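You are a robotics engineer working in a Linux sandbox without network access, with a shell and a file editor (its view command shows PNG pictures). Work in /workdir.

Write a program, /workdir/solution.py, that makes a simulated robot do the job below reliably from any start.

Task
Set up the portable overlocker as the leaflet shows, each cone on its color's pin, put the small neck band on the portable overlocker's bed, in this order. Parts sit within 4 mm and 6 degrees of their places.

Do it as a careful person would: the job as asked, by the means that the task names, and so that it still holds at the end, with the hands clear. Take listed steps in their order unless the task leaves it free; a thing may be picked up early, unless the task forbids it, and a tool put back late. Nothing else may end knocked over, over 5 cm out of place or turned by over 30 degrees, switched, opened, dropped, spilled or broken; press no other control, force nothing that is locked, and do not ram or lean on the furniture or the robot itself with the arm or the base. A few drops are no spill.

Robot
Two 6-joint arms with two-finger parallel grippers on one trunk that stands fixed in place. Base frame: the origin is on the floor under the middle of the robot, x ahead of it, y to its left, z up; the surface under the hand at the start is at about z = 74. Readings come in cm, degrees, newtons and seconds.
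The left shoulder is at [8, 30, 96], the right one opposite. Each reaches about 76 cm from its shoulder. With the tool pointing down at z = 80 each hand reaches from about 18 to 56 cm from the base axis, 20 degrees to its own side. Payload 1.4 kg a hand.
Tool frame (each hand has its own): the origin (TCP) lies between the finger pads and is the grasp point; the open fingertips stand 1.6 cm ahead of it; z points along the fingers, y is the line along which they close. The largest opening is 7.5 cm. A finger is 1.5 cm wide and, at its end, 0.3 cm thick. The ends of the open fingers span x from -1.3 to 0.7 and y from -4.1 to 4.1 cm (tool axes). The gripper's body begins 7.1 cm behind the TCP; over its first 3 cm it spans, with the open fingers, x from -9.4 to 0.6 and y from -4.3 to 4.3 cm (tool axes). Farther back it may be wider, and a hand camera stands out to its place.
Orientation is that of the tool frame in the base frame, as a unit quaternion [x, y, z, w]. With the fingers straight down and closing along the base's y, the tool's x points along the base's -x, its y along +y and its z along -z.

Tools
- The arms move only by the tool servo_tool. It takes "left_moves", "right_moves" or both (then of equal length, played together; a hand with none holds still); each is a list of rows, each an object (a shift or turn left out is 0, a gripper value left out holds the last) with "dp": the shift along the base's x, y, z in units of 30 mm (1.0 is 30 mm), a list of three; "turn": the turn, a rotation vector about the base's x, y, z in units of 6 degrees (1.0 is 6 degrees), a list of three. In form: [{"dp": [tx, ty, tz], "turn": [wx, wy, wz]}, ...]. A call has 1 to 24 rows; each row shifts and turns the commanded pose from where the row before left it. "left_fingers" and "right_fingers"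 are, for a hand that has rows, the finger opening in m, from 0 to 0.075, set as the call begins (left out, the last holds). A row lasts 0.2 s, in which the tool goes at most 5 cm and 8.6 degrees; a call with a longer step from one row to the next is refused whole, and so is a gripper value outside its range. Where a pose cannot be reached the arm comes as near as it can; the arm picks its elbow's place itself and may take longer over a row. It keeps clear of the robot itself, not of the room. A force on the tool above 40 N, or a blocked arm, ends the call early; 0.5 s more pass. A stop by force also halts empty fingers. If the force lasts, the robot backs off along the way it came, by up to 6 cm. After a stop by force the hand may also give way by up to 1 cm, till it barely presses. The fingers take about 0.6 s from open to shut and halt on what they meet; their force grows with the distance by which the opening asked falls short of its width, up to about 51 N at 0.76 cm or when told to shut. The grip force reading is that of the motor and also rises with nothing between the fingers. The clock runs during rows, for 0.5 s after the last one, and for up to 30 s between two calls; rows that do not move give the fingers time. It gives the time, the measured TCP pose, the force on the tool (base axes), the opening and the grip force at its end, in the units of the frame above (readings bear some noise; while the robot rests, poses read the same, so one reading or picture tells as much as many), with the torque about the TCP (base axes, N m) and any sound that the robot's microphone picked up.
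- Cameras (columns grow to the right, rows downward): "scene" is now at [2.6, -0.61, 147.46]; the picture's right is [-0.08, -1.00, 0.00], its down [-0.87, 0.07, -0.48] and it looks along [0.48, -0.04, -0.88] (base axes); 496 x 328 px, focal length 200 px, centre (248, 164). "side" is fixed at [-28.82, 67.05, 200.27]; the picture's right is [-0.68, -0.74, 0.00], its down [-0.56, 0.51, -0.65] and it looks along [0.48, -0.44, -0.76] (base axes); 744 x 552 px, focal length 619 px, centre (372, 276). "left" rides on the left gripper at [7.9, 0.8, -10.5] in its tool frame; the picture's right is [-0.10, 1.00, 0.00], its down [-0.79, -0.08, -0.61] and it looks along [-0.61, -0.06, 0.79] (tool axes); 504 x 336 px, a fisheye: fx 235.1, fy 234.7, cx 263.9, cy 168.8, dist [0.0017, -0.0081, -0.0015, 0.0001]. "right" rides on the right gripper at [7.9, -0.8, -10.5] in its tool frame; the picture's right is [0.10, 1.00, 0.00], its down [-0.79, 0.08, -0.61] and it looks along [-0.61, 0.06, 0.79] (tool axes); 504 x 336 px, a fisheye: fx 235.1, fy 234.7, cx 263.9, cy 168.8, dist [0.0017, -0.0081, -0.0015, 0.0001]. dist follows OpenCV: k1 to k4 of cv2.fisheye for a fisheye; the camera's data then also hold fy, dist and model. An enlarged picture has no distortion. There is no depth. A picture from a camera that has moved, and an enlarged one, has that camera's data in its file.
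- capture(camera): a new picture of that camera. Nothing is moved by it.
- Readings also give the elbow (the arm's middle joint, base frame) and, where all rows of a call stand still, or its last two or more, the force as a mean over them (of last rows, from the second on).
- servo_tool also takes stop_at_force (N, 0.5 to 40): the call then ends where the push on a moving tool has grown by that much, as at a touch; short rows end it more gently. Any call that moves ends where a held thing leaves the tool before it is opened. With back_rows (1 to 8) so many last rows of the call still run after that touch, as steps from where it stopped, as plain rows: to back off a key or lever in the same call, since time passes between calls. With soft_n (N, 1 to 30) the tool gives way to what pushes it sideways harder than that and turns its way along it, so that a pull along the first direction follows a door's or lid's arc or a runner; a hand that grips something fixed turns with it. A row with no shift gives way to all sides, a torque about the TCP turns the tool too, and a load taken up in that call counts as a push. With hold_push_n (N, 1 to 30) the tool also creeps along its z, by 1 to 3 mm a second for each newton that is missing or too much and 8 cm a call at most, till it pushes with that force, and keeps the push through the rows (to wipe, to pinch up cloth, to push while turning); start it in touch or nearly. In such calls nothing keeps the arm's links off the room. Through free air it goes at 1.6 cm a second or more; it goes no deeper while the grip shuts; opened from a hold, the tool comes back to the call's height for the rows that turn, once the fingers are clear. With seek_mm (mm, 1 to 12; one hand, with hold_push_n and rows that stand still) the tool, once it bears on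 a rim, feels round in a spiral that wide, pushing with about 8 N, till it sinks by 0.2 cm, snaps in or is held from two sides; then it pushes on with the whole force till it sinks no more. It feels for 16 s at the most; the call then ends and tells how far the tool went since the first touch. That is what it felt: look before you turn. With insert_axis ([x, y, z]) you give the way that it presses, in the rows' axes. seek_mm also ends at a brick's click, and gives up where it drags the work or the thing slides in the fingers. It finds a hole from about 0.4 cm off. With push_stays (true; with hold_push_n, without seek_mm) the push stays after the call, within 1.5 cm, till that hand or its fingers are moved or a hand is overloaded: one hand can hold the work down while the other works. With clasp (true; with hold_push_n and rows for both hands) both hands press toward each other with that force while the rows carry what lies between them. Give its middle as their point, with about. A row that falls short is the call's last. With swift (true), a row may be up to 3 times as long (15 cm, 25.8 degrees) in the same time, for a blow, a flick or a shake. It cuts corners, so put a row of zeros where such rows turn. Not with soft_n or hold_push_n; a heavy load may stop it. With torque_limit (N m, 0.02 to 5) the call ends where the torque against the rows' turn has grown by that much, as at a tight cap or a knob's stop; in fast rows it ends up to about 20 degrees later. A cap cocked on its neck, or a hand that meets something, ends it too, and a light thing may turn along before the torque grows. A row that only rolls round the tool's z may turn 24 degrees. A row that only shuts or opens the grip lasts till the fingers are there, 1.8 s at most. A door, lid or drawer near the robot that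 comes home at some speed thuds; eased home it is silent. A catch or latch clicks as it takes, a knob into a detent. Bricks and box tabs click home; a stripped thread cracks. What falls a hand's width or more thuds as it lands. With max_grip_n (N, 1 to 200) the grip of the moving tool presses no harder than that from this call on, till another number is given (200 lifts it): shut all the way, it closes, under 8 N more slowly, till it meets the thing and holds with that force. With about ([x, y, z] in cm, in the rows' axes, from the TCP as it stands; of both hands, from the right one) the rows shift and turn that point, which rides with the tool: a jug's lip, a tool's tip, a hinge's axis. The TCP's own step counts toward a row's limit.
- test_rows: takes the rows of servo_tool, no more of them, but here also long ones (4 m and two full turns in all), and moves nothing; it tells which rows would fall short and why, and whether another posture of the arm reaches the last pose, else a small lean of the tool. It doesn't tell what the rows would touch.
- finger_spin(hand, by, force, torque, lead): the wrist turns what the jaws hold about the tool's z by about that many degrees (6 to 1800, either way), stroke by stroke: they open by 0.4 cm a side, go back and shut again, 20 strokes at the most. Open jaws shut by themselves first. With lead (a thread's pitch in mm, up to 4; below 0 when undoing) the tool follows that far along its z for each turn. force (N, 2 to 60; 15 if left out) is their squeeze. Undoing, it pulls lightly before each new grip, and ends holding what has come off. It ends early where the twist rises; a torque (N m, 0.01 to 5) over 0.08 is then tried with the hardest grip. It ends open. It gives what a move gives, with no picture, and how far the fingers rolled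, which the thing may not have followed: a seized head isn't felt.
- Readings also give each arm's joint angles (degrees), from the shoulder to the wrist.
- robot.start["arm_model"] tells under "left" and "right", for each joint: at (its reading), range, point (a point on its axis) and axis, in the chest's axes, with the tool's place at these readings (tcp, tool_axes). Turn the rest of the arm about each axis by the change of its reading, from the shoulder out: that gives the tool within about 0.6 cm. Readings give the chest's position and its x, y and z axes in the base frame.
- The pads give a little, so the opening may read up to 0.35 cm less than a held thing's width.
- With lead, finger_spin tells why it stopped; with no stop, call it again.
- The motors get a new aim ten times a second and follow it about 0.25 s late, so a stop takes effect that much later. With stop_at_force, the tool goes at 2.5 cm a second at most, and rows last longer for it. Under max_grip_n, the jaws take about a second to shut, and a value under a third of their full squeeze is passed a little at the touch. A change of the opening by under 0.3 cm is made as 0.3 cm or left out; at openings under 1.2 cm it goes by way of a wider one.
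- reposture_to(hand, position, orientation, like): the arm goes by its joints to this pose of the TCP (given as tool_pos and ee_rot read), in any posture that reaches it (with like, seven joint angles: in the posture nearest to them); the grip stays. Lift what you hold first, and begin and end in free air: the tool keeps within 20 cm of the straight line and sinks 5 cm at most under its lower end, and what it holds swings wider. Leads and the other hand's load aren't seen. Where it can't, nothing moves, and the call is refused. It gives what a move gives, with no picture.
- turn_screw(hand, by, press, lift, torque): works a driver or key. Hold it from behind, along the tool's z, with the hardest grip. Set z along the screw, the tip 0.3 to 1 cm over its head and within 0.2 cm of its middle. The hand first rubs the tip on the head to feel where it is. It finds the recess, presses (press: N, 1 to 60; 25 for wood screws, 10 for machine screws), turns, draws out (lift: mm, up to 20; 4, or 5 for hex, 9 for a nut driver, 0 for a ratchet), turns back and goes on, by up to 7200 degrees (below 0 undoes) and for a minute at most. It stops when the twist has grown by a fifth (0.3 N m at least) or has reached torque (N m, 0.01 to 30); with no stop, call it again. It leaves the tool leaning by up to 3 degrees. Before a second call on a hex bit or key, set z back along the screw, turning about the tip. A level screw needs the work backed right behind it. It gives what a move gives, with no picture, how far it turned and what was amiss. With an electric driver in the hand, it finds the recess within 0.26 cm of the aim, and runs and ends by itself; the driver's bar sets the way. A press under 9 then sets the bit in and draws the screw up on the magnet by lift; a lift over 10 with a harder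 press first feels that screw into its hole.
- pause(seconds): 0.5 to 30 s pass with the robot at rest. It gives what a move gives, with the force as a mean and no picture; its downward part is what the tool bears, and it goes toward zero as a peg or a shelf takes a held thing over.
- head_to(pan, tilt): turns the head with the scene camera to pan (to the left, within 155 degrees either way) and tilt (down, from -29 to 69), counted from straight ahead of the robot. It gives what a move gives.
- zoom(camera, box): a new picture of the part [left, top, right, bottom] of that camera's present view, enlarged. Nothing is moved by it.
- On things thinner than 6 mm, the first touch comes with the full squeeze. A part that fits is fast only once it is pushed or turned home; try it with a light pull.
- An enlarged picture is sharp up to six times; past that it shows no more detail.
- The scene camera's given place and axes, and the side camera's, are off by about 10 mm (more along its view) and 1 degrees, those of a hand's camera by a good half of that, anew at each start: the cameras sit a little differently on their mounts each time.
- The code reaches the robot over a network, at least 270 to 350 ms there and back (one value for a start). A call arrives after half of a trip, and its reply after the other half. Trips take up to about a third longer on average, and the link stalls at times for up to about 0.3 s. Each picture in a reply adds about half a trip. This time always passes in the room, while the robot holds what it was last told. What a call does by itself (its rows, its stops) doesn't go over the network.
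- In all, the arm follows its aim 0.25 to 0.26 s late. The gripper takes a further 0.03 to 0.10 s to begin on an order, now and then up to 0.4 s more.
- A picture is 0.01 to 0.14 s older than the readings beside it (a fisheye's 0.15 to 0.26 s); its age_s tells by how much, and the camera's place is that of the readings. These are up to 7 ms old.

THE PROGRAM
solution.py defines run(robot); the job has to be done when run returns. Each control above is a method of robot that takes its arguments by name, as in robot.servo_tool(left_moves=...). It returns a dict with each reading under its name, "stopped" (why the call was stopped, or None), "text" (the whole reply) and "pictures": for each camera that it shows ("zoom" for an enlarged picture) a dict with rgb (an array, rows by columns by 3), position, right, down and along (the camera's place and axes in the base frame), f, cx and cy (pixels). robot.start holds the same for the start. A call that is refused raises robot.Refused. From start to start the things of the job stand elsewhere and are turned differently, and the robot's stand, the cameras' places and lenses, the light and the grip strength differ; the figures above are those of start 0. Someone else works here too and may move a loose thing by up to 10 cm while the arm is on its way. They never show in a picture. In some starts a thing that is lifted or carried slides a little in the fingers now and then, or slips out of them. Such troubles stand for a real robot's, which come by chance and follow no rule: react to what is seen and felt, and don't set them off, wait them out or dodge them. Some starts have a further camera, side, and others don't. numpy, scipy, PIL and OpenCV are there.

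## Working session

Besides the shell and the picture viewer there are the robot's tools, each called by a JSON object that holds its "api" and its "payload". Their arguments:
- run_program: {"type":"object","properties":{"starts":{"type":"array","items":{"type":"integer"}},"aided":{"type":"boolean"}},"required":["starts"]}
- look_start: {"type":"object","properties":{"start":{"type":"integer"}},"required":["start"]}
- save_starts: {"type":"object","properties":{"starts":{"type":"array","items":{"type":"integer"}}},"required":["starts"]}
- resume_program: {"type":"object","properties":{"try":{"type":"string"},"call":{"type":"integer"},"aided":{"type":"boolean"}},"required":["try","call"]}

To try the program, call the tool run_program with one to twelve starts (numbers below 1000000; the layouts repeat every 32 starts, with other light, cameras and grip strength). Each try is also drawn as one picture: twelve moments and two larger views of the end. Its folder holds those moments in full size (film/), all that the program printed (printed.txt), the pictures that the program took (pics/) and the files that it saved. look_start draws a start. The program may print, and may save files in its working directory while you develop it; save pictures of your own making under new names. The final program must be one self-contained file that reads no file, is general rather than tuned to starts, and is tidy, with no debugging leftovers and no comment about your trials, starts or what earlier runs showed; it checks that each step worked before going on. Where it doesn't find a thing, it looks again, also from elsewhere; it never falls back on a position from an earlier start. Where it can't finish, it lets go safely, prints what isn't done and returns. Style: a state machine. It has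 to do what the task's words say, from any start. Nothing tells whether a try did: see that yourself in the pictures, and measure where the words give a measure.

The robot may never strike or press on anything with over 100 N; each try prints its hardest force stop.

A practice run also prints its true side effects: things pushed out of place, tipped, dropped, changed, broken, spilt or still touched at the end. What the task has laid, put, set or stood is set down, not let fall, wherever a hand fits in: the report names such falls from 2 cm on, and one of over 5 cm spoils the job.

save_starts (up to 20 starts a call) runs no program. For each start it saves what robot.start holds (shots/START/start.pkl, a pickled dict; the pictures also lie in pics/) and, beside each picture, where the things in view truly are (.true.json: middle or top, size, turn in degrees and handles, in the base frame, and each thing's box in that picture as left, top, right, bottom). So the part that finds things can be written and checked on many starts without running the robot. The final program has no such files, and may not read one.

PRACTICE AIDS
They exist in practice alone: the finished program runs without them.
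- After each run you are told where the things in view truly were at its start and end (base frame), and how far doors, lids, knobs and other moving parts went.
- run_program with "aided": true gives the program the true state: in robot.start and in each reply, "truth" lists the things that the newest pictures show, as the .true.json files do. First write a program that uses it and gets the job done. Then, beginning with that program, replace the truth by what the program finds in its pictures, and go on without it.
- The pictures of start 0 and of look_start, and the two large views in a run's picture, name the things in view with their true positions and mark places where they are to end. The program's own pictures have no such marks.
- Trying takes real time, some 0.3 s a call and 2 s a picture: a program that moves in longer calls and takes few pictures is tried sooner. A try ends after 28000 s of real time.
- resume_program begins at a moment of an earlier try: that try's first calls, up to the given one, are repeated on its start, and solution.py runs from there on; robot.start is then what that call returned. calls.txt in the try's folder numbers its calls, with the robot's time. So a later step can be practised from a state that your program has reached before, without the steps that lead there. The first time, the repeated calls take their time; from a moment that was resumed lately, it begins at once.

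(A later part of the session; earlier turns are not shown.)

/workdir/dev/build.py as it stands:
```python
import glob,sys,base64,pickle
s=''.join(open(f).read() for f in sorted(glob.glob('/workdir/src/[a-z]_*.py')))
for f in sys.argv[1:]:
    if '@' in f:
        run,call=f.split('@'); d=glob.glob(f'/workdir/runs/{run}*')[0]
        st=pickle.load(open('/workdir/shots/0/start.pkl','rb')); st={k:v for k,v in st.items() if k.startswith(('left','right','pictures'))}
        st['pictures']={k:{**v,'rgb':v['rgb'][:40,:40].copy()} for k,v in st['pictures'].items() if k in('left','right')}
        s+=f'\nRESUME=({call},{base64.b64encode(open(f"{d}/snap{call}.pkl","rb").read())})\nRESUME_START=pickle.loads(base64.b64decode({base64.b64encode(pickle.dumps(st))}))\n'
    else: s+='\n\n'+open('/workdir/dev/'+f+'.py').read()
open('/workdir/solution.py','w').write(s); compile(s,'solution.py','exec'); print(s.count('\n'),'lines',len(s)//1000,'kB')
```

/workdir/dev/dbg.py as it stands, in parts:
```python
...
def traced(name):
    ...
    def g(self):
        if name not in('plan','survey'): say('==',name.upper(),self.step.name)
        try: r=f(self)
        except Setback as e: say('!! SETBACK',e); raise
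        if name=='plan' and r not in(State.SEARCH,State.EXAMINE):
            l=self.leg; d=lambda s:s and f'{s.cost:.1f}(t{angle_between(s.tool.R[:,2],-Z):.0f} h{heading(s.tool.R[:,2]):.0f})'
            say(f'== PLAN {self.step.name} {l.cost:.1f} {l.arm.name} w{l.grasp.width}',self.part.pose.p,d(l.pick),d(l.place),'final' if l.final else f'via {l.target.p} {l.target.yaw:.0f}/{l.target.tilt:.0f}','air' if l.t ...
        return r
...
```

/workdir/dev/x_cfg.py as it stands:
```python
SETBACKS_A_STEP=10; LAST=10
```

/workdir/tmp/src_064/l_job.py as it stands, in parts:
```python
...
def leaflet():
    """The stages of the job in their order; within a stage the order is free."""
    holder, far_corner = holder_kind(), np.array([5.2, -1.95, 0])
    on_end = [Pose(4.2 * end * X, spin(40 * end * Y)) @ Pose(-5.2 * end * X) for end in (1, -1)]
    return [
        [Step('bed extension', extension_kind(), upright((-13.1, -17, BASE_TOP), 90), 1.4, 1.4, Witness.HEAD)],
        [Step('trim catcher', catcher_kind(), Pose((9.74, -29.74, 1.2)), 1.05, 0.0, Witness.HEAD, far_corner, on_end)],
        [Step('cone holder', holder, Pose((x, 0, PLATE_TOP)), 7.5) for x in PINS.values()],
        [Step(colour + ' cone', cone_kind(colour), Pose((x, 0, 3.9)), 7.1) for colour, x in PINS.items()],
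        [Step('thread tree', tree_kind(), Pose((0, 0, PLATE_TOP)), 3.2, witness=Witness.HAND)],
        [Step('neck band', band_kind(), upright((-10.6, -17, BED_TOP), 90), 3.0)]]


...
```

```bash
cd /workdir; sed 's/  */ /g; s/|[0-9]*|[0-9]*\]/]/; s/thread tree/tree/; s/np.float64//g' runs/066*/log.txt | cut -c1-150 | head -60
```

```text
[580] == PLAN tree 9.0 right w1.45 [ 33.09 -51.26 73.78] 1.5(t4 h-175) 0.2(t83 h60) via [34. 16. 82.8] 150/0 air 
[580] == APPROACH tree
[583] refit tree q0.78 at [-16.06 -60.75 -0.2 ] t86.2 y122.5 d0.32/1.5 err [-0.01 -0.34 -0.27] true tilt 88 yaw -58.0
[583] == GRASP tree
[585] refit tree q0.80 at [-15.94 -60.7 0.68] t89.8 y122.7 d0.89/3.6 err [ 0.1 -0.22 -0.28] true tilt 88 yaw -58.0
[587] grip 1.41 of 1.45
[589] refit tree q0.78 at [-16.18 -60.75 5.23] t87.2 y122.6 d0.65/2.9 err [-0.03 -0.32 -0.17] true tilt 88 yaw -58.0
[589] == CARRY tree
[594] learn right q0.00 n0 
[594] refit tree q0.89 at [-15.09 6.41 8.5 ] t1.0 y150.3 d0.20/0.2 err [0.05 0.6 0.1 ] true tilt 2 yaw -30.0
[594] == HAND_OVER tree
[597] refit tree q0.81 at [-15.34 5.74 8.37] t1.7 y150.2 d0.72/0.9 err [-0.15 0.15 0.07] true tilt 2 yaw -30.0
[602] refit tree q0.89 at [-14.95 5.45 8.23] t2.3 y151.0 d0.50/1.9 err [-0.12 0.11 -0.08] true tilt 2 yaw -30.0
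[604] grip 1.33 of 1.4
[609] refit tree q0.86 at [-15.43 5.58 8.27] t2.1 y150.4 d0.39/1.7 err [-0.1 0.09 0.06] true tilt 2 yaw -30.0
[610] == PLAN tree 2.4 left w1.4 [33.47 15.23 82.27] None 0.4(t42 h-29) via [34. 16. 82.8] 150/0 air 
[610] == CARRY tree
[614] refit tree q0.86 at [-15.06 6.14 8.82] t0.6 y150.4 d0.06/0.2 err [-0.15 0.13 0.02] true tilt 1 yaw -29.0
[614] == HAND_OVER tree
[620] refit tree q0.65 at [-15.06 6.26 8.8 ] t0.7 y150.2 d0.12/0.7 err [-0.09 0.1 0. ] true tilt 1 yaw -29.0
[624] refit tree q0.72 at [-14.98 6.13 8.77] t0.8 y150.2 d0.16/0.1 err [ 0.1 -0.04 -0.03] true tilt 1 yaw -29.0
[626] grip 1.41 of 1.45
[631] refit tree q0.77 at [-14.92 6.07 8.7 ] t0.7 y150.5 d0.13/0.4 err [ 0.06 -0.04 -0.01] true tilt 1 yaw -29.0
[632] == PLAN tree 0.5 right w1.45 [33.98 15.72 82.7 ] None 0.5(t76 h50) final 
[632] == CARRY tree
[636] learn right q0.00 n0 
[636] refit tree q0.78 at [-0.32 -0.01 8.04] t0.7 y179.7 d0.10/0.4 err [ 0.16 0.07 -0.16] true tilt 0 yaw -1.0
[636] == SEAT tree
[648] refit tree q0.88 at [-0.32 -0.22 8.13] t0.3 y179.4 d0.22/0.7 err [-0.08 0.05 0.02] true tilt 1 yaw 0.0
[660] refit tree q0.92 at [-0.18 -0.05 7.89] t0.2 y-179.8 d0.04/0.1 err [-0.03 -0.02 -0.01] true tilt 0 yaw 0.0
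[664] lower F3 from [0.13 0.13 3.45] h -0.20 [0.33 0.4 ] [-2. 0. 4.]
[669] refit tree q0.92 at [-0. 0.02 3.5 ] t0.2 y-179.8 d0.02/1.8 err [-0.06 -0.06 0. ] true tilt 0 yaw 0.0
[676] refit tree q0.92 at [0.01 0.03 3.47] t0.9 y179.9 d0.04/0.8 err [-0.07 -0.07 -0.03] true tilt 1 yaw 0.0
[678] grip 1.41 of 1.45
[683] refit tree q0.93 at [0.03 0.04 3.48] t0.8 y179.8 d0.06/0.2 err [-0.06 -0.05 -0.02] true tilt 1 yaw 0.0
[689] refit tree q0.93 at [-0.04 0.01 3.53] t0.6 y179.5 d0.05/0.2 err [-0.11 -0.03 0.03] true tilt 1 yaw -1.0
[695] refit tree q0.96 at [0.04 0.02 3.5 ] t0.2 y179.6 d0.04/0.1 err [-0.06 -0.04 -0. ] true tilt 0 yaw 0.0
[702] refit tree q0.95 at [-0.02 0. 3.48] t2.7 y-180.0 d0.03/2.6 err [-0.08 -0.03 -0.04] true tilt 3 yaw 0.0
[704] grip 1.41 of 1.45
[709] refit tree q0.94 at [0. 0.03 3.52] t2.3 y180.0 d0.04/0.6 err [-0.07 -0.03 0.01] true tilt 2 yaw 0.0
[715] refit tree q0.93 at [0.01 0.02 3.5 ] t0.3 y179.9 d0.02/0.4 err [-0.03 -0.03 -0. ] true tilt 0 yaw 0.0
[722] refit tree q0.93 at [ 0.02 -0. 3.47] t0.1 y179.9 d0.03/0.5 err [-0.01 -0.08 -0.03] true tilt 0 yaw 0.0
[723] == CHECK tree
[727] refit tree q0.94 at [0.24 0.12 3.39] t0.3 y179.8 d0.27/0.3 err [ 0.18 -0.02 -0.11] true tilt 0 yaw 0.0
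```

```bash
cd /workdir; echo "SLIP_PARTS=['catcher','tree','band']" > dev/x_cfg.py; python dev/build.py dbg x_cfg x_slip
```

```text
2971 lines 152 kB
```

{"api": "run_program", "payload": {"starts": [139,141,143,146,149,150], "aided": true}}

```text
start 139: the program ran to its end; ended at 1245 s after 609 calls; force stops 0; side effects: none; picture: runs/067_start139/film.png
truly, at the start (base frame, cm): cone holder middle [32.5, 27.8, 76.5], turned 90.0 degrees; thread cone middle [55.9, 21.0, 80.4], turned 121.0 degrees; cone holder middle [32.5, 19.2, 76.5], turned 90.0 degrees; thread cone middle [48.0, 31.0, 80.4], turned 113.0 degrees; cone holder middle [38.4, 36.8, 75.7], turned 49.0 degrees; thread cone middle [66.1, 28.1, 79.6], turned 22.0 degrees; cone holder middle [39.5, 19.2, 76.5], turned 90.0 degrees; thread cone middle [47.5, 19.0, 80.4], turned 90.0 degrees; thread tree middle [59.0, -45.7, 89.0], turned 12.0 degrees; bed extension middle [57.1, -30.6, 78.4], turned 95.0 degrees; trim catcher middle [57.6, -39.1, 76.8], turned 12.0 degrees; small neck band middle [36.5, -34.3, 74.2], its own corners [[33.0, -42.2, 74.1], [39.6, -42.3, 74.1], [39.9, -42.2, 74.2], [33.3, -42.2, 74.3]], 55% lying open; portable overlocker's bed top [36.7, -8.3, 83.5], turned 0.0 degrees; cone board middle [45.0, 23.5, 75.1], turned -90.0 degrees; fittings board middle [57.4, -38.1, 76.0], turned -78.0 degrees; grey cardigan middle [59.5, 45.9, 76.8], its own corners (two of the hem, then the upper outer ends) [[60.3, 53.3, 74.3], [66.5, 38.0, 74.3], [59.4, 40.4, 74.5], [53.8, 46.1, 74.2]], the middle of its top edge [65.3, 48.6, 74.2], 16% lying open
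truly, at the end (base frame, cm): cone holder middle [35.6, 8.7, 79.2], turned 81.0 degrees; thread cone middle [35.7, 8.6, 83.5], turned 97.0 degrees; cone holder middle [42.5, 8.6, 79.2], turned 89.0 degrees; thread cone middle [42.6, 8.6, 83.5], turned 84.0 degrees; cone holder middle [53.0, 8.7, 79.2], turned 17.0 degrees; thread cone middle [53.2, 8.6, 83.5], turned -23.0 degrees; cone holder middle [60.0, 8.7, 79.2], turned 96.0 degrees; thread cone middle [60.1, 8.6, 83.5], turned 88.0 degrees; thread tree middle [67.2, -52.5, 75.1], turned 32.0 degrees; bed extension middle [34.7, -8.4, 79.8], turned 180.0 degrees; trim catcher middle [57.4, -21.2, 77.2], turned 0.0 degrees; small neck band middle [35.0, -8.3, 83.8], its own corners [[37.8, -0.2, 83.6], [31.2, -0.7, 83.6], [31.2, -0.7, 83.7], [37.6, -0.1, 83.8]], 55% lying open; portable overlocker's bed top [36.7, -8.3, 83.5], turned 0.0 degrees
setback: the right arm did not arrive
setback: the right arm did not arrive
setback: no way to bring the thread tree to its place
setback: no way to bring the thread tree to its place
setback: the grasp missed the thread tree
setback: the thread tree is not where it was
setback: the thread tree is not where it was
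setback: the thread tree is not where it was
setback: the right arm did not arrive
all done
real 1161s, cpu 262s, 609 calls, 420 MB

start 141: the program ran to its end; ended at 1508 s after 801 calls; force stops 0; side effects: none; picture: runs/067_start141/film.png
truly, at the start (base frame, cm): cone holder middle [27.5, 32.8, 76.5], turned 90.0 degrees; thread cone middle [61.5, 28.6, 79.6], turned -153.0 degrees; cone holder middle [27.5, 24.2, 76.5], turned 90.0 degrees; thread cone middle [42.5, 33.0, 80.4], turned 90.0 degrees; cone holder middle [35.1, 37.0, 76.3], turned -147.0 degrees; thread cone middle [52.5, 28.7, 80.4], turned -84.0 degrees; cone holder middle [34.5, 24.2, 76.5], turned 90.0 degrees; thread cone middle [42.5, 24.0, 80.4], turned 90.0 degrees; thread tree middle [51.8, -41.9, 89.0], turned 7.0 degrees; bed extension middle [50.0, -27.1, 78.4], turned -83.0 degrees; trim catcher middle [51.0, -35.2, 76.8], turned 7.0 degrees; small neck band middle [31.5, -29.3, 74.2], its own corners [[28.0, -37.2, 74.1], [34.6, -37.3, 74.1], [34.9, -37.2, 74.2], [28.3, -37.2, 74.3]], 55% lying open; portable overlocker's bed top [31.7, -3.3, 83.5], turned 0.0 degrees; cone board middle [40.0, 28.5, 75.1], turned -90.0 degrees; fittings board middle [50.9, -34.2, 76.0], turned -83.0 degrees; grey cardigan middle [54.5, 50.9, 76.8], its own corners (two of the hem, then the upper outer ends) [[55.3, 58.3, 74.3], [61.5, 43.0, 74.3], [54.4, 45.4, 74.5], [48.8, 51.1, 74.2]], the middle of its top edge [60.3, 53.6, 74.2], 16% lying open
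truly, at the end (base frame, cm): cone holder middle [37.5, 13.6, 79.2], turned 59.0 degrees; thread cone middle [30.6, 13.5, 83.5], turned 177.0 degrees; cone holder middle [30.5, 13.7, 79.2], turned 90.0 degrees; thread cone middle [37.7, 13.6, 83.5], turned 60.0 degrees; cone holder middle [55.0, 13.7, 79.2], turned 139.0 degrees; thread cone middle [47.9, 13.7, 83.5], turned -96.0 degrees; cone holder middle [48.0, 13.7, 79.2], turned 80.0 degrees; thread cone middle [55.1, 13.6, 83.5], turned 81.0 degrees; thread tree middle [37.3, -34.7, 75.2], turned -28.0 degrees; bed extension middle [29.5, -3.3, 79.8], turned 0.0 degrees; trim catcher middle [27.3, -51.4, 79.5], turned 43.0 degrees; small neck band middle [32.3, -4.2, 84.5], its own corners [[31.2, -4.3, 84.8], [28.4, 1.1, 84.3], [29.7, 3.6, 85.0], [36.1, 3.4, 83.6]], 47% lying open; portable overlocker's bed top [31.7, -3.3, 83.5], turned 0.0 degrees
setback: the right arm did not arrive
setback: the grasp missed the trim catcher
setback: the grasp missed the trim catcher
setback: the grasp missed the trim catcher
setback: the grasp missed the trim catcher
setback: the grasp missed the trim catcher
setback: the right arm did not arrive
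setback: the thread tree is not where it was
setback: the thread tree is not where it was
setback: the grasp missed the thread tree
setback: the grasp missed the thread tree
setback: the thread tree is not where it was
setback: the thread tree is not where it was
setback: the right arm did not arrive
all done
real 1268s, cpu 273s, 801 calls, 423 MB

start 143: the program ran to its end; ended at 1161 s after 626 calls; force stops 0; side effects: none; picture: runs/067_start143/film.png
truly, at the start (base frame, cm): cone holder middle [32.5, 37.8, 76.5], turned 90.0 degrees; thread cone middle [65.2, 30.8, 79.6], turned -55.0 degrees; cone holder middle [32.5, 29.2, 76.5], turned 90.0 degrees; thread cone middle [47.5, 38.0, 80.4], turned 90.0 degrees; cone holder middle [39.5, 37.8, 76.5], turned 90.0 degrees; thread cone middle [56.5, 38.0, 80.4], turned 90.0 degrees; cone holder middle [39.5, 29.2, 76.5], turned 90.0 degrees; thread cone middle [48.9, 28.4, 80.4], turned 17.0 degrees; thread tree middle [56.9, -35.6, 89.0], turned -7.0 degrees; bed extension middle [58.7, -20.7, 78.4], turned -97.0 degrees; trim catcher middle [57.7, -28.9, 76.8], turned -7.0 degrees; small neck band middle [36.5, -24.3, 74.2], its own corners [[33.0, -32.2, 74.1], [39.6, -32.3, 74.1], [39.9, -32.2, 74.2], [33.3, -32.2, 74.3]], 55% lying open; portable overlocker's bed top [36.7, 1.7, 83.5], turned 0.0 degrees; fittings board middle [57.8, -27.9, 76.0], turned -97.0 degrees; orange shorts middle [57.5, -49.5, 78.2], its own corners (two of the hem, then the upper outer ends) [[52.7, -46.7, 74.1], [56.1, -55.1, 74.1], [61.3, -51.9, 74.4], [61.2, -47.0, 74.1]], the middle of its top edge [64.9, -47.5, 74.2], 19% lying open; cone board middle [45.0, 33.5, 75.1], turned -90.0 degrees
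truly, at the end (base frame, cm): cone holder middle [42.5, 18.6, 79.2], turned 50.0 degrees; thread cone middle [35.7, 18.6, 83.5], turned -75.0 degrees; cone holder middle [35.6, 18.7, 79.2], turned 76.0 degrees; thread cone middle [42.6, 18.5, 83.5], turned 54.0 degrees; cone holder middle [53.0, 18.7, 79.2], turned 69.0 degrees; thread cone middle [53.0, 18.6, 83.5], turned 75.0 degrees; cone holder middle [59.9, 18.7, 79.2], turned 80.0 degrees; thread cone middle [60.2, 18.6, 83.5], turned 7.0 degrees; thread tree middle [47.9, -12.0, 80.2], turned -34.0 degrees; bed extension middle [34.5, 1.7, 79.8], turned 0.0 degrees; trim catcher middle [57.2, -11.1, 77.2], turned 0.0 degrees; small neck band middle [37.7, 1.8, 84.3], its own corners [[40.6, 10.1, 83.6], [34.0, 9.9, 83.6], [34.6, 8.1, 83.8], [40.8, 7.7, 83.8]], 48% lying open; portable overlocker's bed top [36.7, 1.7, 83.5], turned 0.0 degrees
setback: the right arm did not arrive
setback: the right arm did not arrive
setback: the thread tree is not where it was
setback: the thread tree is not where it was
setback: the thread tree is not where it was
setback: the thread tree is not where it was
setback: no way to bring the thread tree to its place
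setback: the thread tree is not where it was
setback: the right arm did not arrive
all done
real 1036s, cpu 208s, 626 calls, 423 MB

start 146: the program ran to its end; ended at 1149 s after 654 calls; force stops 0; side effects: ps band on the floor; picture: runs/067_start146/film.png
truly, at the start (base frame, cm): cone holder middle [32.5, 27.8, 76.5], turned 90.0 degrees; thread cone middle [66.5, 21.8, 79.6], turned 111.0 degrees; cone holder middle [32.5, 19.2, 76.5], turned 90.0 degrees; thread cone middle [47.5, 28.0, 80.4], turned 90.0 degrees; cone holder middle [46.9, 36.0, 75.7], turned -3.0 degrees; thread cone middle [54.7, 29.6, 80.4], turned 97.0 degrees; cone holder middle [39.5, 19.2, 76.5], turned 90.0 degrees; thread cone middle [47.5, 19.0, 80.4], turned 90.0 degrees; thread tree middle [58.9, -44.6, 89.0], turned -1.0 degrees; bed extension middle [59.0, -29.7, 78.4], turned -91.0 degrees; trim catcher middle [58.9, -37.9, 76.8], turned -1.0 degrees; small neck band middle [36.5, -34.3, 74.2], its own corners [[33.0, -42.2, 74.1], [39.6, -42.3, 74.1], [39.9, -42.2, 74.2], [33.3, -42.2, 74.3]], 55% lying open; portable overlocker's bed top [36.7, -8.3, 83.5], turned 0.0 degrees; cone board middle [45.0, 23.5, 75.1], turned -90.0 degrees; grey cardigan middle [59.5, 45.9, 76.8], its own corners (two of the hem, then the upper outer ends) [[60.3, 53.3, 74.3], [66.5, 38.0, 74.3], [59.4, 40.4, 74.5], [53.8, 46.1, 74.2]], the middle of its top edge [65.3, 48.6, 74.2], 16% lying open; orange shorts middle [57.5, -59.5, 78.2], its own corners (two of the hem, then the upper outer ends) [[52.7, -56.7, 74.1], [56.1, -65.1, 74.1], [61.3, -61.9, 74.4], [61.2, -57.0, 74.1]], the middle of its top edge [64.9, -57.5, 74.2], 19% lying open
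truly, at the end (base frame, cm): cone holder middle [35.5, 8.7, 79.2], turned 76.0 degrees; thread cone middle [35.6, 8.7, 83.5], turned 82.0 degrees; cone holder middle [42.5, 8.6, 79.2], turned 90.0 degrees; thread cone middle [42.6, 8.5, 83.5], turned 66.0 degrees; cone holder middle [60.0, 8.7, 79.2], turned 27.0 degrees; thread cone middle [53.2, 8.7, 83.5], turned 78.0 degrees; cone holder middle [53.0, 8.7, 79.2], turned 81.0 degrees; thread cone middle [59.9, 8.5, 83.5], turned 81.0 degrees; thread tree middle [53.7, -40.5, 76.1], turned -41.0 degrees; bed extension middle [34.7, -8.3, 79.8], turned 0.0 degrees; trim catcher middle [57.2, -21.0, 77.2], turned 1.0 degrees; small neck band middle [26.9, -4.8, 0.8], its own corners [[31.3, -16.9, 0.1], [24.8, -17.7, 0.3], [26.6, 0.8, 0.1], [28.7, 6.5, 1.5]], 67% lying open; portable overlocker's bed top [36.7, -8.3, 83.5], turned 0.0 degrees
setback: the right arm did not arrive
setback: the right arm did not arrive
setback: no way to bring the thread tree to its place
setback: no way to bring the thread tree to its place
setback: no way to bring the thread tree to its place
setback: no way to bring the thread tree to its place
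setback: no way to bring the thread tree to its place
setback: no way to bring the thread tree to its place
setback: the right arm did not arrive
setback: no way to bring the neck band to its place
setback: no way to bring the neck band to its place
setback: no way to bring the neck band to its place
setback: no way to bring the neck band to its place
setback: no way to bring the neck band to its place
setback: no way to bring the neck band to its place
all done
real 1081s, cpu 256s, 654 calls, 424 MB

start 149: the program ran to its end; ended at 1149 s after 672 calls; force stops 0; side effects: none; picture: runs/067_start149/film.png
truly, at the start (base frame, cm): cone holder middle [32.5, 27.8, 76.5], turned 90.0 degrees; thread cone middle [57.8, 28.8, 80.4], turned 53.0 degrees; cone holder middle [32.5, 19.2, 76.5], turned 90.0 degrees; thread cone middle [47.5, 28.0, 80.4], turned 90.0 degrees; cone holder middle [37.5, 36.0, 75.7], turned -122.0 degrees; thread cone middle [64.9, 19.2, 79.6], turned 60.0 degrees; cone holder middle [39.5, 19.2, 76.5], turned 90.0 degrees; thread cone middle [47.5, 19.0, 80.4], turned 90.0 degrees; thread tree middle [55.1, -45.7, 89.0], turned -3.0 degrees; bed extension middle [59.8, -31.2, 78.4], turned 94.0 degrees; trim catcher middle [55.5, -39.0, 76.8], turned -3.0 degrees; small neck band middle [36.5, -34.3, 74.2], its own corners [[33.0, -42.2, 74.1], [39.6, -42.3, 74.1], [39.9, -42.2, 74.2], [33.3, -42.2, 74.3]], 55% lying open; portable overlocker's bed top [36.7, -8.3, 83.5], turned 0.0 degrees; cone board middle [45.0, 23.5, 75.1], turned -90.0 degrees; fittings board middle [55.5, -38.0, 76.0], turned -93.0 degrees; grey cardigan middle [59.5, 45.9, 76.8], its own corners (two of the hem, then the upper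 outer ends) [[60.3, 53.3, 74.3], [66.5, 38.0, 74.3], [59.4, 40.4, 74.5], [53.8, 46.1, 74.2]], the middle of its top edge [65.3, 48.6, 74.2], 16% lying open
truly, at the end (base frame, cm): cone holder middle [42.6, 8.7, 79.2], turned 80.0 degrees; thread cone middle [35.5, 8.5, 83.5], turned 13.0 degrees; cone holder middle [35.6, 8.7, 79.2], turned 94.0 degrees; thread cone middle [42.6, 8.6, 83.5], turned 65.0 degrees; cone holder middle [53.0, 8.7, 79.2], turned -163.0 degrees; thread cone middle [53.0, 8.5, 83.5], turned 45.0 degrees; cone holder middle [59.9, 8.7, 79.2], turned 90.0 degrees; thread cone middle [60.1, 8.6, 83.5], turned 90.0 degrees; thread tree middle [47.7, 8.7, 91.7], turned -179.0 degrees; bed extension middle [34.6, -8.3, 79.8], turned 180.0 degrees; trim catcher middle [57.2, -21.2, 77.2], turned 0.0 degrees; small neck band middle [29.4, -22.5, 74.4], its own corners [[37.8, -24.5, 74.1], [36.3, -18.1, 74.2], [36.2, -18.4, 75.8], [37.6, -24.0, 74.3]], 54% lying open; portable overlocker's bed top [36.7, -8.3, 83.5], turned 0.0 degrees
setback: the right arm did not arrive
setback: the cone holder is not where it was
setback: the blue cone did not come up
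setback: the right arm did not arrive
setback: the right arm did not arrive
setback: no way to bring the neck band to its place
setback: no way to bring the neck band to its place
setback: no way to bring the neck band to its place
setback: no way to bring the neck band to its place
setback: no way to bring the neck band to its place
setback: no way to bring the neck band to its place
all done
real 997s, cpu 187s, 672 calls, 424 MB

start 150: the program ran to its end; ended at 3598 s after 1598 calls; force stops 0; side effects: ps tree is still touched; picture: runs/067_start150/film.png
truly, at the start (base frame, cm): cone holder middle [22.5, 57.8, 76.5], turned 90.0 degrees; thread cone middle [46.5, 49.0, 80.4], turned 90.0 degrees; cone holder middle [22.5, 49.2, 76.5], turned 90.0 degrees; thread cone middle [37.9, 60.7, 80.4], turned -158.0 degrees; cone holder middle [25.3, 66.8, 75.7], turned 100.0 degrees; thread cone middle [49.2, 57.5, 80.4], turned -125.0 degrees; cone holder middle [29.5, 49.2, 76.5], turned 90.0 degrees; thread cone middle [37.5, 49.0, 80.4], turned 90.0 degrees; thread tree middle [45.4, -16.9, 89.0], turned -1.0 degrees; bed extension middle [45.8, -1.9, 78.4], turned -91.0 degrees; trim catcher middle [45.6, -10.1, 76.8], turned -1.0 degrees; small neck band middle [26.5, -4.3, 74.2], its own corners [[23.0, -12.2, 74.1], [29.6, -12.3, 74.1], [29.9, -12.2, 74.2], [23.3, -12.2, 74.3]], 55% lying open; portable overlocker's bed top [26.7, 21.7, 83.5], turned 0.0 degrees; orange shorts middle [47.5, -29.5, 78.2], its own corners (two of the hem, then the upper outer ends) [[42.7, -26.7, 74.1], [46.1, -35.1, 74.1], [51.3, -31.9, 74.4], [51.2, -27.0, 74.1]], the middle of its top edge [54.9, -27.5, 74.2], 19% lying open; cone board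 middle [35.0, 53.5, 75.1], turned -90.0 degrees; fittings board middle [45.6, -9.1, 76.0], turned -91.0 degrees
truly, at the end (base frame, cm): cone holder middle [22.5, 57.8, 76.5], turned 90.0 degrees; thread cone middle [46.5, 49.0, 80.4], turned 90.0 degrees; cone holder middle [22.5, 49.2, 76.5], turned 90.0 degrees; thread cone middle [37.9, 60.7, 80.4], turned -158.0 degrees; cone holder middle [25.3, 66.8, 75.7], turned 100.0 degrees; thread cone middle [49.2, 57.5, 80.4], turned -125.0 degrees; cone holder middle [29.5, 49.2, 76.5], turned 90.0 degrees; thread cone middle [37.5, 49.0, 80.4], turned 90.0 degrees; thread tree middle [34.5, -17.2, 87.4], turned 0.0 degrees; bed extension middle [45.6, -2.3, 78.4], turned -94.0 degrees; trim catcher middle [45.1, -10.5, 76.8], turned -3.0 degrees; small neck band middle [26.5, -4.3, 74.2], its own corners [[23.0, -12.2, 74.1], [29.6, -12.3, 74.1], [29.9, -12.2, 74.2], [23.3, -12.2, 74.3]], 55% lying open; portable overlocker's bed top [26.7, 21.7, 83.5], turned 0.0 degrees
setback: the bed extension is not where it was
setback: the bed extension is nowhere to be seen
setback: no way to bring the bed extension to its place
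setback: no way to bring the bed extension to its place
setback: no way to bring the trim catcher to its place
setback: no way to bring the trim catcher to its place
setback: the trim catcher is nowhere to be seen
setback: no way to bring the trim catcher to its place
setback: no way to bring the cone holder to its place
setback: the cone holder is not where it was
setback: the cone holder is nowhere to be seen
setback: the cone holder is nowhere to be seen
setback: the cone holder is nowhere to be seen
setback: the cone holder is nowhere to be seen
setback: no free way for the right arm
setback: no way to bring the cone holder to its place
setback: the cone holder is nowhere to be seen
setback: the cone holder is nowhere to be seen
setback: the cone holder is nowhere to be seen
setback: no way to bring the cone holder to its place
setback: the cone holder is nowhere to be seen
setback: the blue cone is nowhere to be seen
setback: the blue cone is nowhere to be seen
setback: the green cone is nowhere to be seen
setback: the green cone is nowhere to be seen
setback: the red cone is nowhere to be seen
setback: the red cone is nowhere to be seen
setback: the yellow cone is nowhere to be seen
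setback: the yellow cone is nowhere to be seen
setback: the right arm did not arrive
setback: the thread tree is not where it was
setback: no free way for the left arm
setback: the thread tree is not where it was
setback: no way to bring the thread tree to its place
setback: the thread tree is not where it was
setback: no free way for the left arm
setback: no way to bring the neck band to its place
setback: no way to bring the neck band to its place
setback: no way to bring the neck band to its place
setback: no way to bring the neck band to its place
setback: no way to bring the neck band to its place
setback: no way to bring the neck band to its place
setback: no way to bring the neck band to its place
all done
real 3378s, cpu 1623s, 1598 calls, 405 MB
```

```bash
cd /workdir; for d in runs/067*/; do echo "## $d"; grep -E "TEST|SETBACK| via |STOPPED" $d/log.txt | sed 's/  */ /g; s/|[0-9]*|[0-9]*\]/]/; s/thread tree/tree/; s/trim catcher/catcher/; s/neck band/band/; s/np.float64//g; s/array//g; s/!! SETBACK/!!/' | grep -v "arm did not arrive" | cut -c1-140 | awk '{k=$0; sub(/^\[[0-9]*\]/,"",k); if(c[substr(k,1,22)]++<2) print}'; done
```

```text
## runs/067_start139/
[93] == PLAN catcher 2.1 right w0.25 [ 57.92 -38.84 74.31] 0.3(t20 h12) 0.3(t20 h-30) via [ 34.81 -47.73 74. ] 150/0 
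[103] TEST drop catcher u0.44 [ 43.54 -40.73 84.56] tilt 1
[115] TEST seen catcher (([ 43.09, -40.84, 76.39]), 't178 s0.86', 'err [ 0.35 -0.25 -0.21] true tilt 3 yaw 1.0')
[437] == PLAN tree 3.1 right w1.4 [ 58.99 -45.4 74.77] 0.2(t50 h11) 0.2(t50 h30) via [27. -8. 82.8] 30/0 air 
[452] TEST drop tree u0.05 [ 58.17 -42.33 95.53] tilt 1
[464] TEST seen tree None
[466] !! no way to bring the tree to its place
[474] TEST seen tree None
[476] !! no way to bring the tree to its place
[484] TEST seen tree (([48.36, -5.89, 88.5 ]), 't1 s0.35', 'err [-18.59 45.98 13.4 ] true tilt 92 yaw 32.0')
[484] == PLAN tree 3.2 right w1.4 [48.16 -6.03 74.3 ] 0.6(t39 h-4) 0.7(t40 h30) via [27. -8. 82.8] 30/0 air 
[492] !! the grasp missed the tree
[501] TEST seen tree (([48.55, -5.98, 88.52]), 't1 s0.35', 'err [-18.4 45.9 13.42] true tilt 92 yaw 32.0')
[501] == PLAN tree 3.6 right w1.4 [48.46 -6.2 74.32] 0.6(t40 h-5) 0.7(t40 h30) via [27. -8. 82.8] 30/0 air 
[504] !! the tree is not where it was
[518] !! the tree is not where it was
[530] == PLAN tree 4.0 right w1.4 [ 44.48 -11.56 74.39] 0.4(t50 h-22) 0.2(t50 h30) via [34. -8. 88.8] 30/0 air 
[535] TEST FAILED tree [([67.2, -52.5, 75.1], 92)]
[558] TEST drop band u0.04 [ 35.32 -33.25 80.8 ] tilt 1
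[570] TEST seen band (([ 34.8 , -34.34, 74.44]), 't1 s0.95', 'err [-0.01 0.37 0.24] true tilt None yaw None')
## runs/067_start141/
[130] TEST drop catcher u0.40 [ 50.13 -31.3 80.82] tilt 26
[142] TEST seen catcher (([ 49.08, -32.15, 76.42]), 't179 s0.90', 'err [ 0.46 -0.37 -0.38] true tilt 0 yaw 78.0')
[158] == PLAN catcher 8.5 right w4.5 [ 48.74 -32. 79.05] 1.8(t40 h-102) 1.5(t50 h60) via [ 34.2 -43.18 79.5 ] 60/90 
[207] !! the grasp missed the catcher
[216] TEST seen catcher (([ 34.23, -42.95, 79.79]), 't90 s0.00', 'err [-0.15 0.07 0.29] true tilt 90 yaw 44.0')
[216] == PLAN catcher 4.5 right w0.25 [ 32.78 -44.32 79.8 ] 0.6(t30 h-136) 1.5(t64 h-14) via [ 35.7 -50.58 75. ] -30/30 
[228] !! the grasp missed the catcher
[258] == PLAN catcher 3.4 right w0.25 [ 29.65 -48.38 79.82] 0.6(t40 h-137) 0.4(t50 h-30) via [ 35.2 -47.45 74. ] 150/0 
[299] TEST FAILED catcher [([28.4, -49.7, 79.5], 90)]
[592] == PLAN tree 2.7 right w1.4 [ 53.21 -41.85 74.51] 0.2(t40 h6) 0.7(t40 h30) via [ 34. -20. 82.8] 30/0 air 
[611] TEST drop tree u0.62 [ 42.59 -25.69 97.64] tilt 1
[623] TEST seen tree (([ 50.51, -17.24, 88.51]), 't0 s0.43', 'err [12.03 16.95 13.31] true tilt 92 yaw -28.0')
[629] !! the tree is not where it was
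[638] TEST seen tree (([33.3 , 65.53, 88.56]), 't1 s0.56', 'err [-5.53 99.64 13.36] true tilt 92 yaw -28.0')
[644] !! the tree is not where it was
[653] TEST seen tree (([34.3 , 67.8 , 88.25]), 't1 s0.57', 'err [ -4.54 101.91 13.05] true tilt 92 yaw -28.0')
[653] == PLAN tree 3.7 left w1.4 [34.45 67.92 74.05] 0.2(t51 h66) 0.3(t50 h-30) via [34. 4. 88.8] 150/0 air 
[674] TEST seen tree (([34.18, 67.52, 87.86]), 't2 s0.57', 'err [ -4.66 101.63 12.66] true tilt 92 yaw -28.0')
[674] == PLAN tree 4.4 left w1.4 [34.43 67.89 73.67] 0.4(t62 h66) 0.5(t60 h-30) via [34. 4. 88.8] 150/0 air 
[695] TEST seen tree (([33.54, 67.79, 87.9 ]), 't2 s0.57', 'err [ -5.3 101.9 12.7] true tilt 92 yaw -28.0')
[695] == PLAN tree 4.9 left w1.4 [34.04 68.06 73.72] 0.4(t62 h66) 0.5(t60 h-30) via [34. 4. 88.8] 150/0 air 
[715] TEST seen tree None
[724] TEST FAILED tree [([37.3, -34.7, 75.2], 92)]
[751] TEST drop band u0.49 [ 30.83 -19.91 87.46] tilt 3
[763] TEST seen band (([ 33.73, -18.41, 74.53]), 't0 s0.55', 'err [ 0.75 0.2 -0.47] true tilt None yaw None')
## runs/067_start143/
[103] == PLAN catcher 2.1 right w0.25 [ 59.15 -29.39 74.33] 0.3(t20 h-8) 0.3(t20 h-30) via [ 35.32 -46.63 74. ] 150/0 
[114] TEST drop catcher u0.44 [ 45.21 -27.15 88.89] tilt 5
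[126] TEST seen catcher (([ 44.89, -25.95, 76.47]), 't178 s0.91', 'err [ 0.32 -0.11 -0.13] true tilt 3 yaw -7.0')
[466] TEST drop tree u0.41 [ 53.97 -20.8 120.11] tilt 5
[478] TEST seen tree (([42.89, -5.42, 88.39]), 't0 s0.48', 'err [-6.12 6.91 8.19] true tilt 66 yaw -34.0')
[483] !! the tree is not where it was
[491] TEST seen tree (([48.12, -6.65, 88.93]), 't1 s0.46', 'err [-0.89 5.69 8.73] true tilt 66 yaw -34.0')
[496] !! the tree is not where it was
[504] TEST seen tree (([40.11, -5.11, 88.59]), 't0 s0.43', 'err [-8.9 7.22 8.39] true tilt 66 yaw -34.0')
[517] TEST seen tree (([34.37, -4.9 , 88.45]), 't0 s0.41', 'err [-14.64 7.42 8.25] true tilt 66 yaw -34.0')
[530] TEST seen tree None
[534] !! no way to bring the tree to its place
[542] TEST seen tree (([48.91, -7.22, 88.86]), 't1 s0.45', 'err [-0.1 5.12 8.66] true tilt 66 yaw -34.0')
[548] TEST FAILED tree [([47.9, -12.0, 80.2], 66)]
[575] TEST drop band u0.10 [ 34.68 -24.91 81.68] tilt 0
[587] TEST seen band (([ 33.95, -25.14, 74.03]), 't1 s0.58', 'err [-0.03 -0.43 -0.67] true tilt None yaw None')
## runs/067_start146/
[110] == PLAN catcher 2.1 right w0.25 [ 59.45 -36.92 74.93] 0.3(t20 h-1) 0.3(t20 h-30) via [ 41.05 -51.48 74. ] 150/0 
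[124] TEST drop catcher u0.03 [ 58.94 -37.36 81.35] tilt 1
[136] TEST seen catcher (([ 59.85, -37.62, 75.91]), 't1 s0.71', 'err [ 0.83 -0.55 -0.89] true tilt 0 yaw 1.0')
[151] == PLAN catcher 2.3 right w0.25 [ 58.9 -36.94 75. ] 0.3(t30 h2) 0.3(t30 h-30) via [ 41.05 -51.48 74. ] 150/0 
[525] TEST drop tree u0.35 [ 53.26 -16.97 111.74] tilt 17
[537] TEST seen tree None
[541] !! no way to bring the tree to its place
[549] TEST seen tree (([ 80.24, -25.25, 75.11]), 't97 s0.69', 'err [26.11 14.17 -0.99] true tilt 84 yaw -41.0')
[549] !! no way to bring the tree to its place
[556] TEST seen tree (([ 80.24, -25.25, 75.11]), 't97 s0.69', 'err [26.11 14.17 -0.99] true tilt 84 yaw -41.0')
[570] TEST seen tree (([ 79.76, -24.71, 74.69]), 't95 s0.69', 'err [25.63 14.71 -1.41] true tilt 84 yaw -41.0')
[577] TEST seen tree (([ 79.76, -24.71, 74.69]), 't95 s0.69', 'err [25.63 14.71 -1.41] true tilt 84 yaw -41.0')
[577] TEST FAILED tree [([53.7, -40.5, 76.1], 84)]
[597] TEST drop band u0.73 [ 31.56 -16.6 91.15] tilt 3
[609] TEST seen band (([ 80.18, -30.07, 74.7 ]), 't0 s0.40', 'err [ 52.82 -26.36 73.9 ] true tilt None yaw None')
[616] TEST seen band (([ 80.56, -25.76, 74.72]), 't0 s0.38', 'err [ 53.23 -22.05 73.92] true tilt None yaw None')
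[623] TEST seen band (([ 79.7 , -34.78, 74.74]), 't0 s0.34', 'err [ 52.3 -31.06 73.94] true tilt None yaw None')
[630] TEST seen band None
[647] TEST FAILED band [([26.9, -4.8, 0.8], None)]
## runs/067_start149/
[105] == PLAN catcher 2.0 right w0.25 [ 54.35 -39.04 74.22] 0.3(t20 h-3) 0.3(t20 h-30) via [ 41.53 -57.33 74. ] 150/0 
[117] TEST drop catcher u0.37 [ 38.21 -36.28 93.44] tilt 4
[129] TEST seen catcher (([ 36.25, -35.04, 78.2 ]), 't91 s0.60', 'err [-1.17 1.13 1.9 ] true tilt 1 yaw -21.0')
[224] !! the cone holder is not where it was
[339] STOPPED stopped in row 4 (left hand): the held thing left the tool; the commanded pose is now the measured one
[340] !! the blue cone did not come up
[349] TEST seen blue cone (([45.78, 18.75, 82.27]), 't2 s0.91', 'err [-1.19 -0.44 1.87] true tilt 0 yaw 91.0')
[486] == PLAN tree 3.0 right w1.4 [ 53.6 -45.74 74.67] 0.2(t50 h-4) 0.2(t50 h30) via [27. -8. 82.8] 30/0 air 
[501] TEST drop tree u0.57 [ 41.97 -17.6 101.92] tilt 1
[513] TEST seen tree (([ 54.52, -32.96, 74.84]), 't90 s0.58', 'err [ 0.5 -0.22 -0.76] true tilt 90 yaw 47.0')
[513] == PLAN tree 12.1 right w1.45 [ 44.15 -23.26 74.74] 3.5(t20 h46) 0.3(t90 h50) via [34. -8. 88.8] 120/0 air 
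[618] TEST drop band u0.54 [ 27.61 -22.56 88.7 ] tilt 1
[630] TEST seen band (([ 28.2 , -22.38, 73.44]), 't3 s0.87', 'err [ 0.32 -0.25 -0.96] true tilt None yaw None')
[630] !! no way to bring the band to its place
[637] TEST seen band (([ 28.2 , -22.38, 73.44]), 't3 s0.87', 'err [ 0.32 -0.25 -0.96] true tilt None yaw None')
[637] !! no way to bring the band to its place
[665] TEST FAILED band [([29.4, -22.5, 74.4], None)]
## runs/067_start150/
[60] == PLAN bed extension 5.1 right w5.5 [ 25.79 -13.26 73.85] 0.6(t50 h86) 0.5(t50 h-60) via [ 27.73 -32.15 74. ] 120/0 
[66] !! the bed extension is not where it was
[116] !! the bed extension is nowhere to be seen
[142] !! no way to bring the bed extension to its place
[162] !! no way to bring the bed extension to its place
[163] TEST FAILED bed extension [([45.8, -1.9, 78.4], 0)]
[264] !! the catcher is nowhere to be seen
[297] TEST FAILED catcher [([45.6, -10.1, 76.8], 0)]
[430] == PLAN cone holder 8.0 right w3.3 [ 69.36 -11.32 76.69] 3.9(t57 h64) 0.5(t31 h117) via [ 29.2 -24.06 75.37] 150/38 
[435] !! the cone holder is not where it was
[489] !! the cone holder is nowhere to be seen
[558] TEST FAILED cone holder [([22.5, 57.8, 76.5], 0), ([22.5, 49.2, 76.5], 0), ([25.3, 66.8, 75.7], 0), ([29.5, 49.2, 76.5], 0)]
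[716] TEST FAILED cone holder [([22.5, 57.8, 76.5], 0), ([22.5, 49.2, 76.5], 0), ([25.3, 66.8, 75.7], 0), ([29.5, 49.2, 76.5], 0)]
[737] == PLAN cone holder 6.3 right w3.3 [ 50.23 -12.25 76.99] 2.5(t30 h105) 0.4(t45 h58) via [ 28.82 -23.67 75.37] 120/38 yield
[738] !! no free way for the right arm
[1088] !! the blue cone is nowhere to be seen
[1136] !! the blue cone is nowhere to be seen
[1137] TEST FAILED blue cone [([46.5, 49.0, 80.4], 0), ([37.9, 60.7, 80.4], 0), ([49.2, 57.5, 80.4], 0), ([37.5, 49.0, 80.4], 0)]
[1184] !! the green cone is nowhere to be seen
[1234] !! the green cone is nowhere to be seen
[1235] TEST FAILED green cone [([46.5, 49.0, 80.4], 0), ([37.9, 60.7, 80.4], 0), ([49.2, 57.5, 80.4], 0), ([37.5, 49.0, 80.4], 0)]
[1280] !! the red cone is nowhere to be seen
[1326] !! the red cone is nowhere to be seen
[1327] TEST FAILED red cone [([46.5, 49.0, 80.4], 0), ([37.9, 60.7, 80.4], 0), ([49.2, 57.5, 80.4], 0), ([37.5, 49.0, 80.4], 0)]
[1372] !! the yellow cone is nowhere to be seen
[1426] !! the yellow cone is nowhere to be seen
[1427] TEST FAILED yellow cone [([46.5, 49.0, 80.4], 0), ([37.9, 60.7, 80.4], 0), ([49.2, 57.5, 80.4], 0), ([37.5, 49.0, 80.4], 0)]
[1434] == PLAN tree 5.8 right w1.4 [ 44.93 -17.64 74.29] 1.6(t40 h-3) 0.4(t40 h30) via [ 34. -20. 82.8] 30/0 air 
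[1448] TEST drop tree u0.05 [ 44.44 -17.72 94.97] tilt 2
[1460] TEST seen tree (([ 22.22, -16.16, 87.83]), 't1 s0.51', 'err [-11.32 1.33 0.43] true tilt 50 yaw 0.0')
[1466] !! the tree is not where it was
[1475] TEST seen tree (([ 18.23, -15.11, 88.16]), 't0 s0.47', 'err [-15.3 2.38 0.76] true tilt 50 yaw 0.0')
[1476] !! no free way for the left arm
[1483] TEST seen tree (([ 18.23, -15.11, 88.16]), 't0 s0.47', 'err [-15.3 2.38 0.76] true tilt 50 yaw 0.0')
[1490] !! the tree is not where it was
[1500] TEST seen tree (([ 40.73, -13.32, 75.21]), 't88 s0.45', 'err [ 7.2 4.18 -12.19] true tilt 50 yaw 0.0')
[1507] TEST seen tree (([ 19.66, -14.78, 91.36]), 't0 s0.45', 'err [-13.87 2.71 3.96] true tilt 50 yaw 0.0')
[1515] TEST FAILED tree [([34.5, -17.2, 87.4], 50)]
[1591] TEST FAILED band [([26.5, -4.3, 74.2], None)]
```

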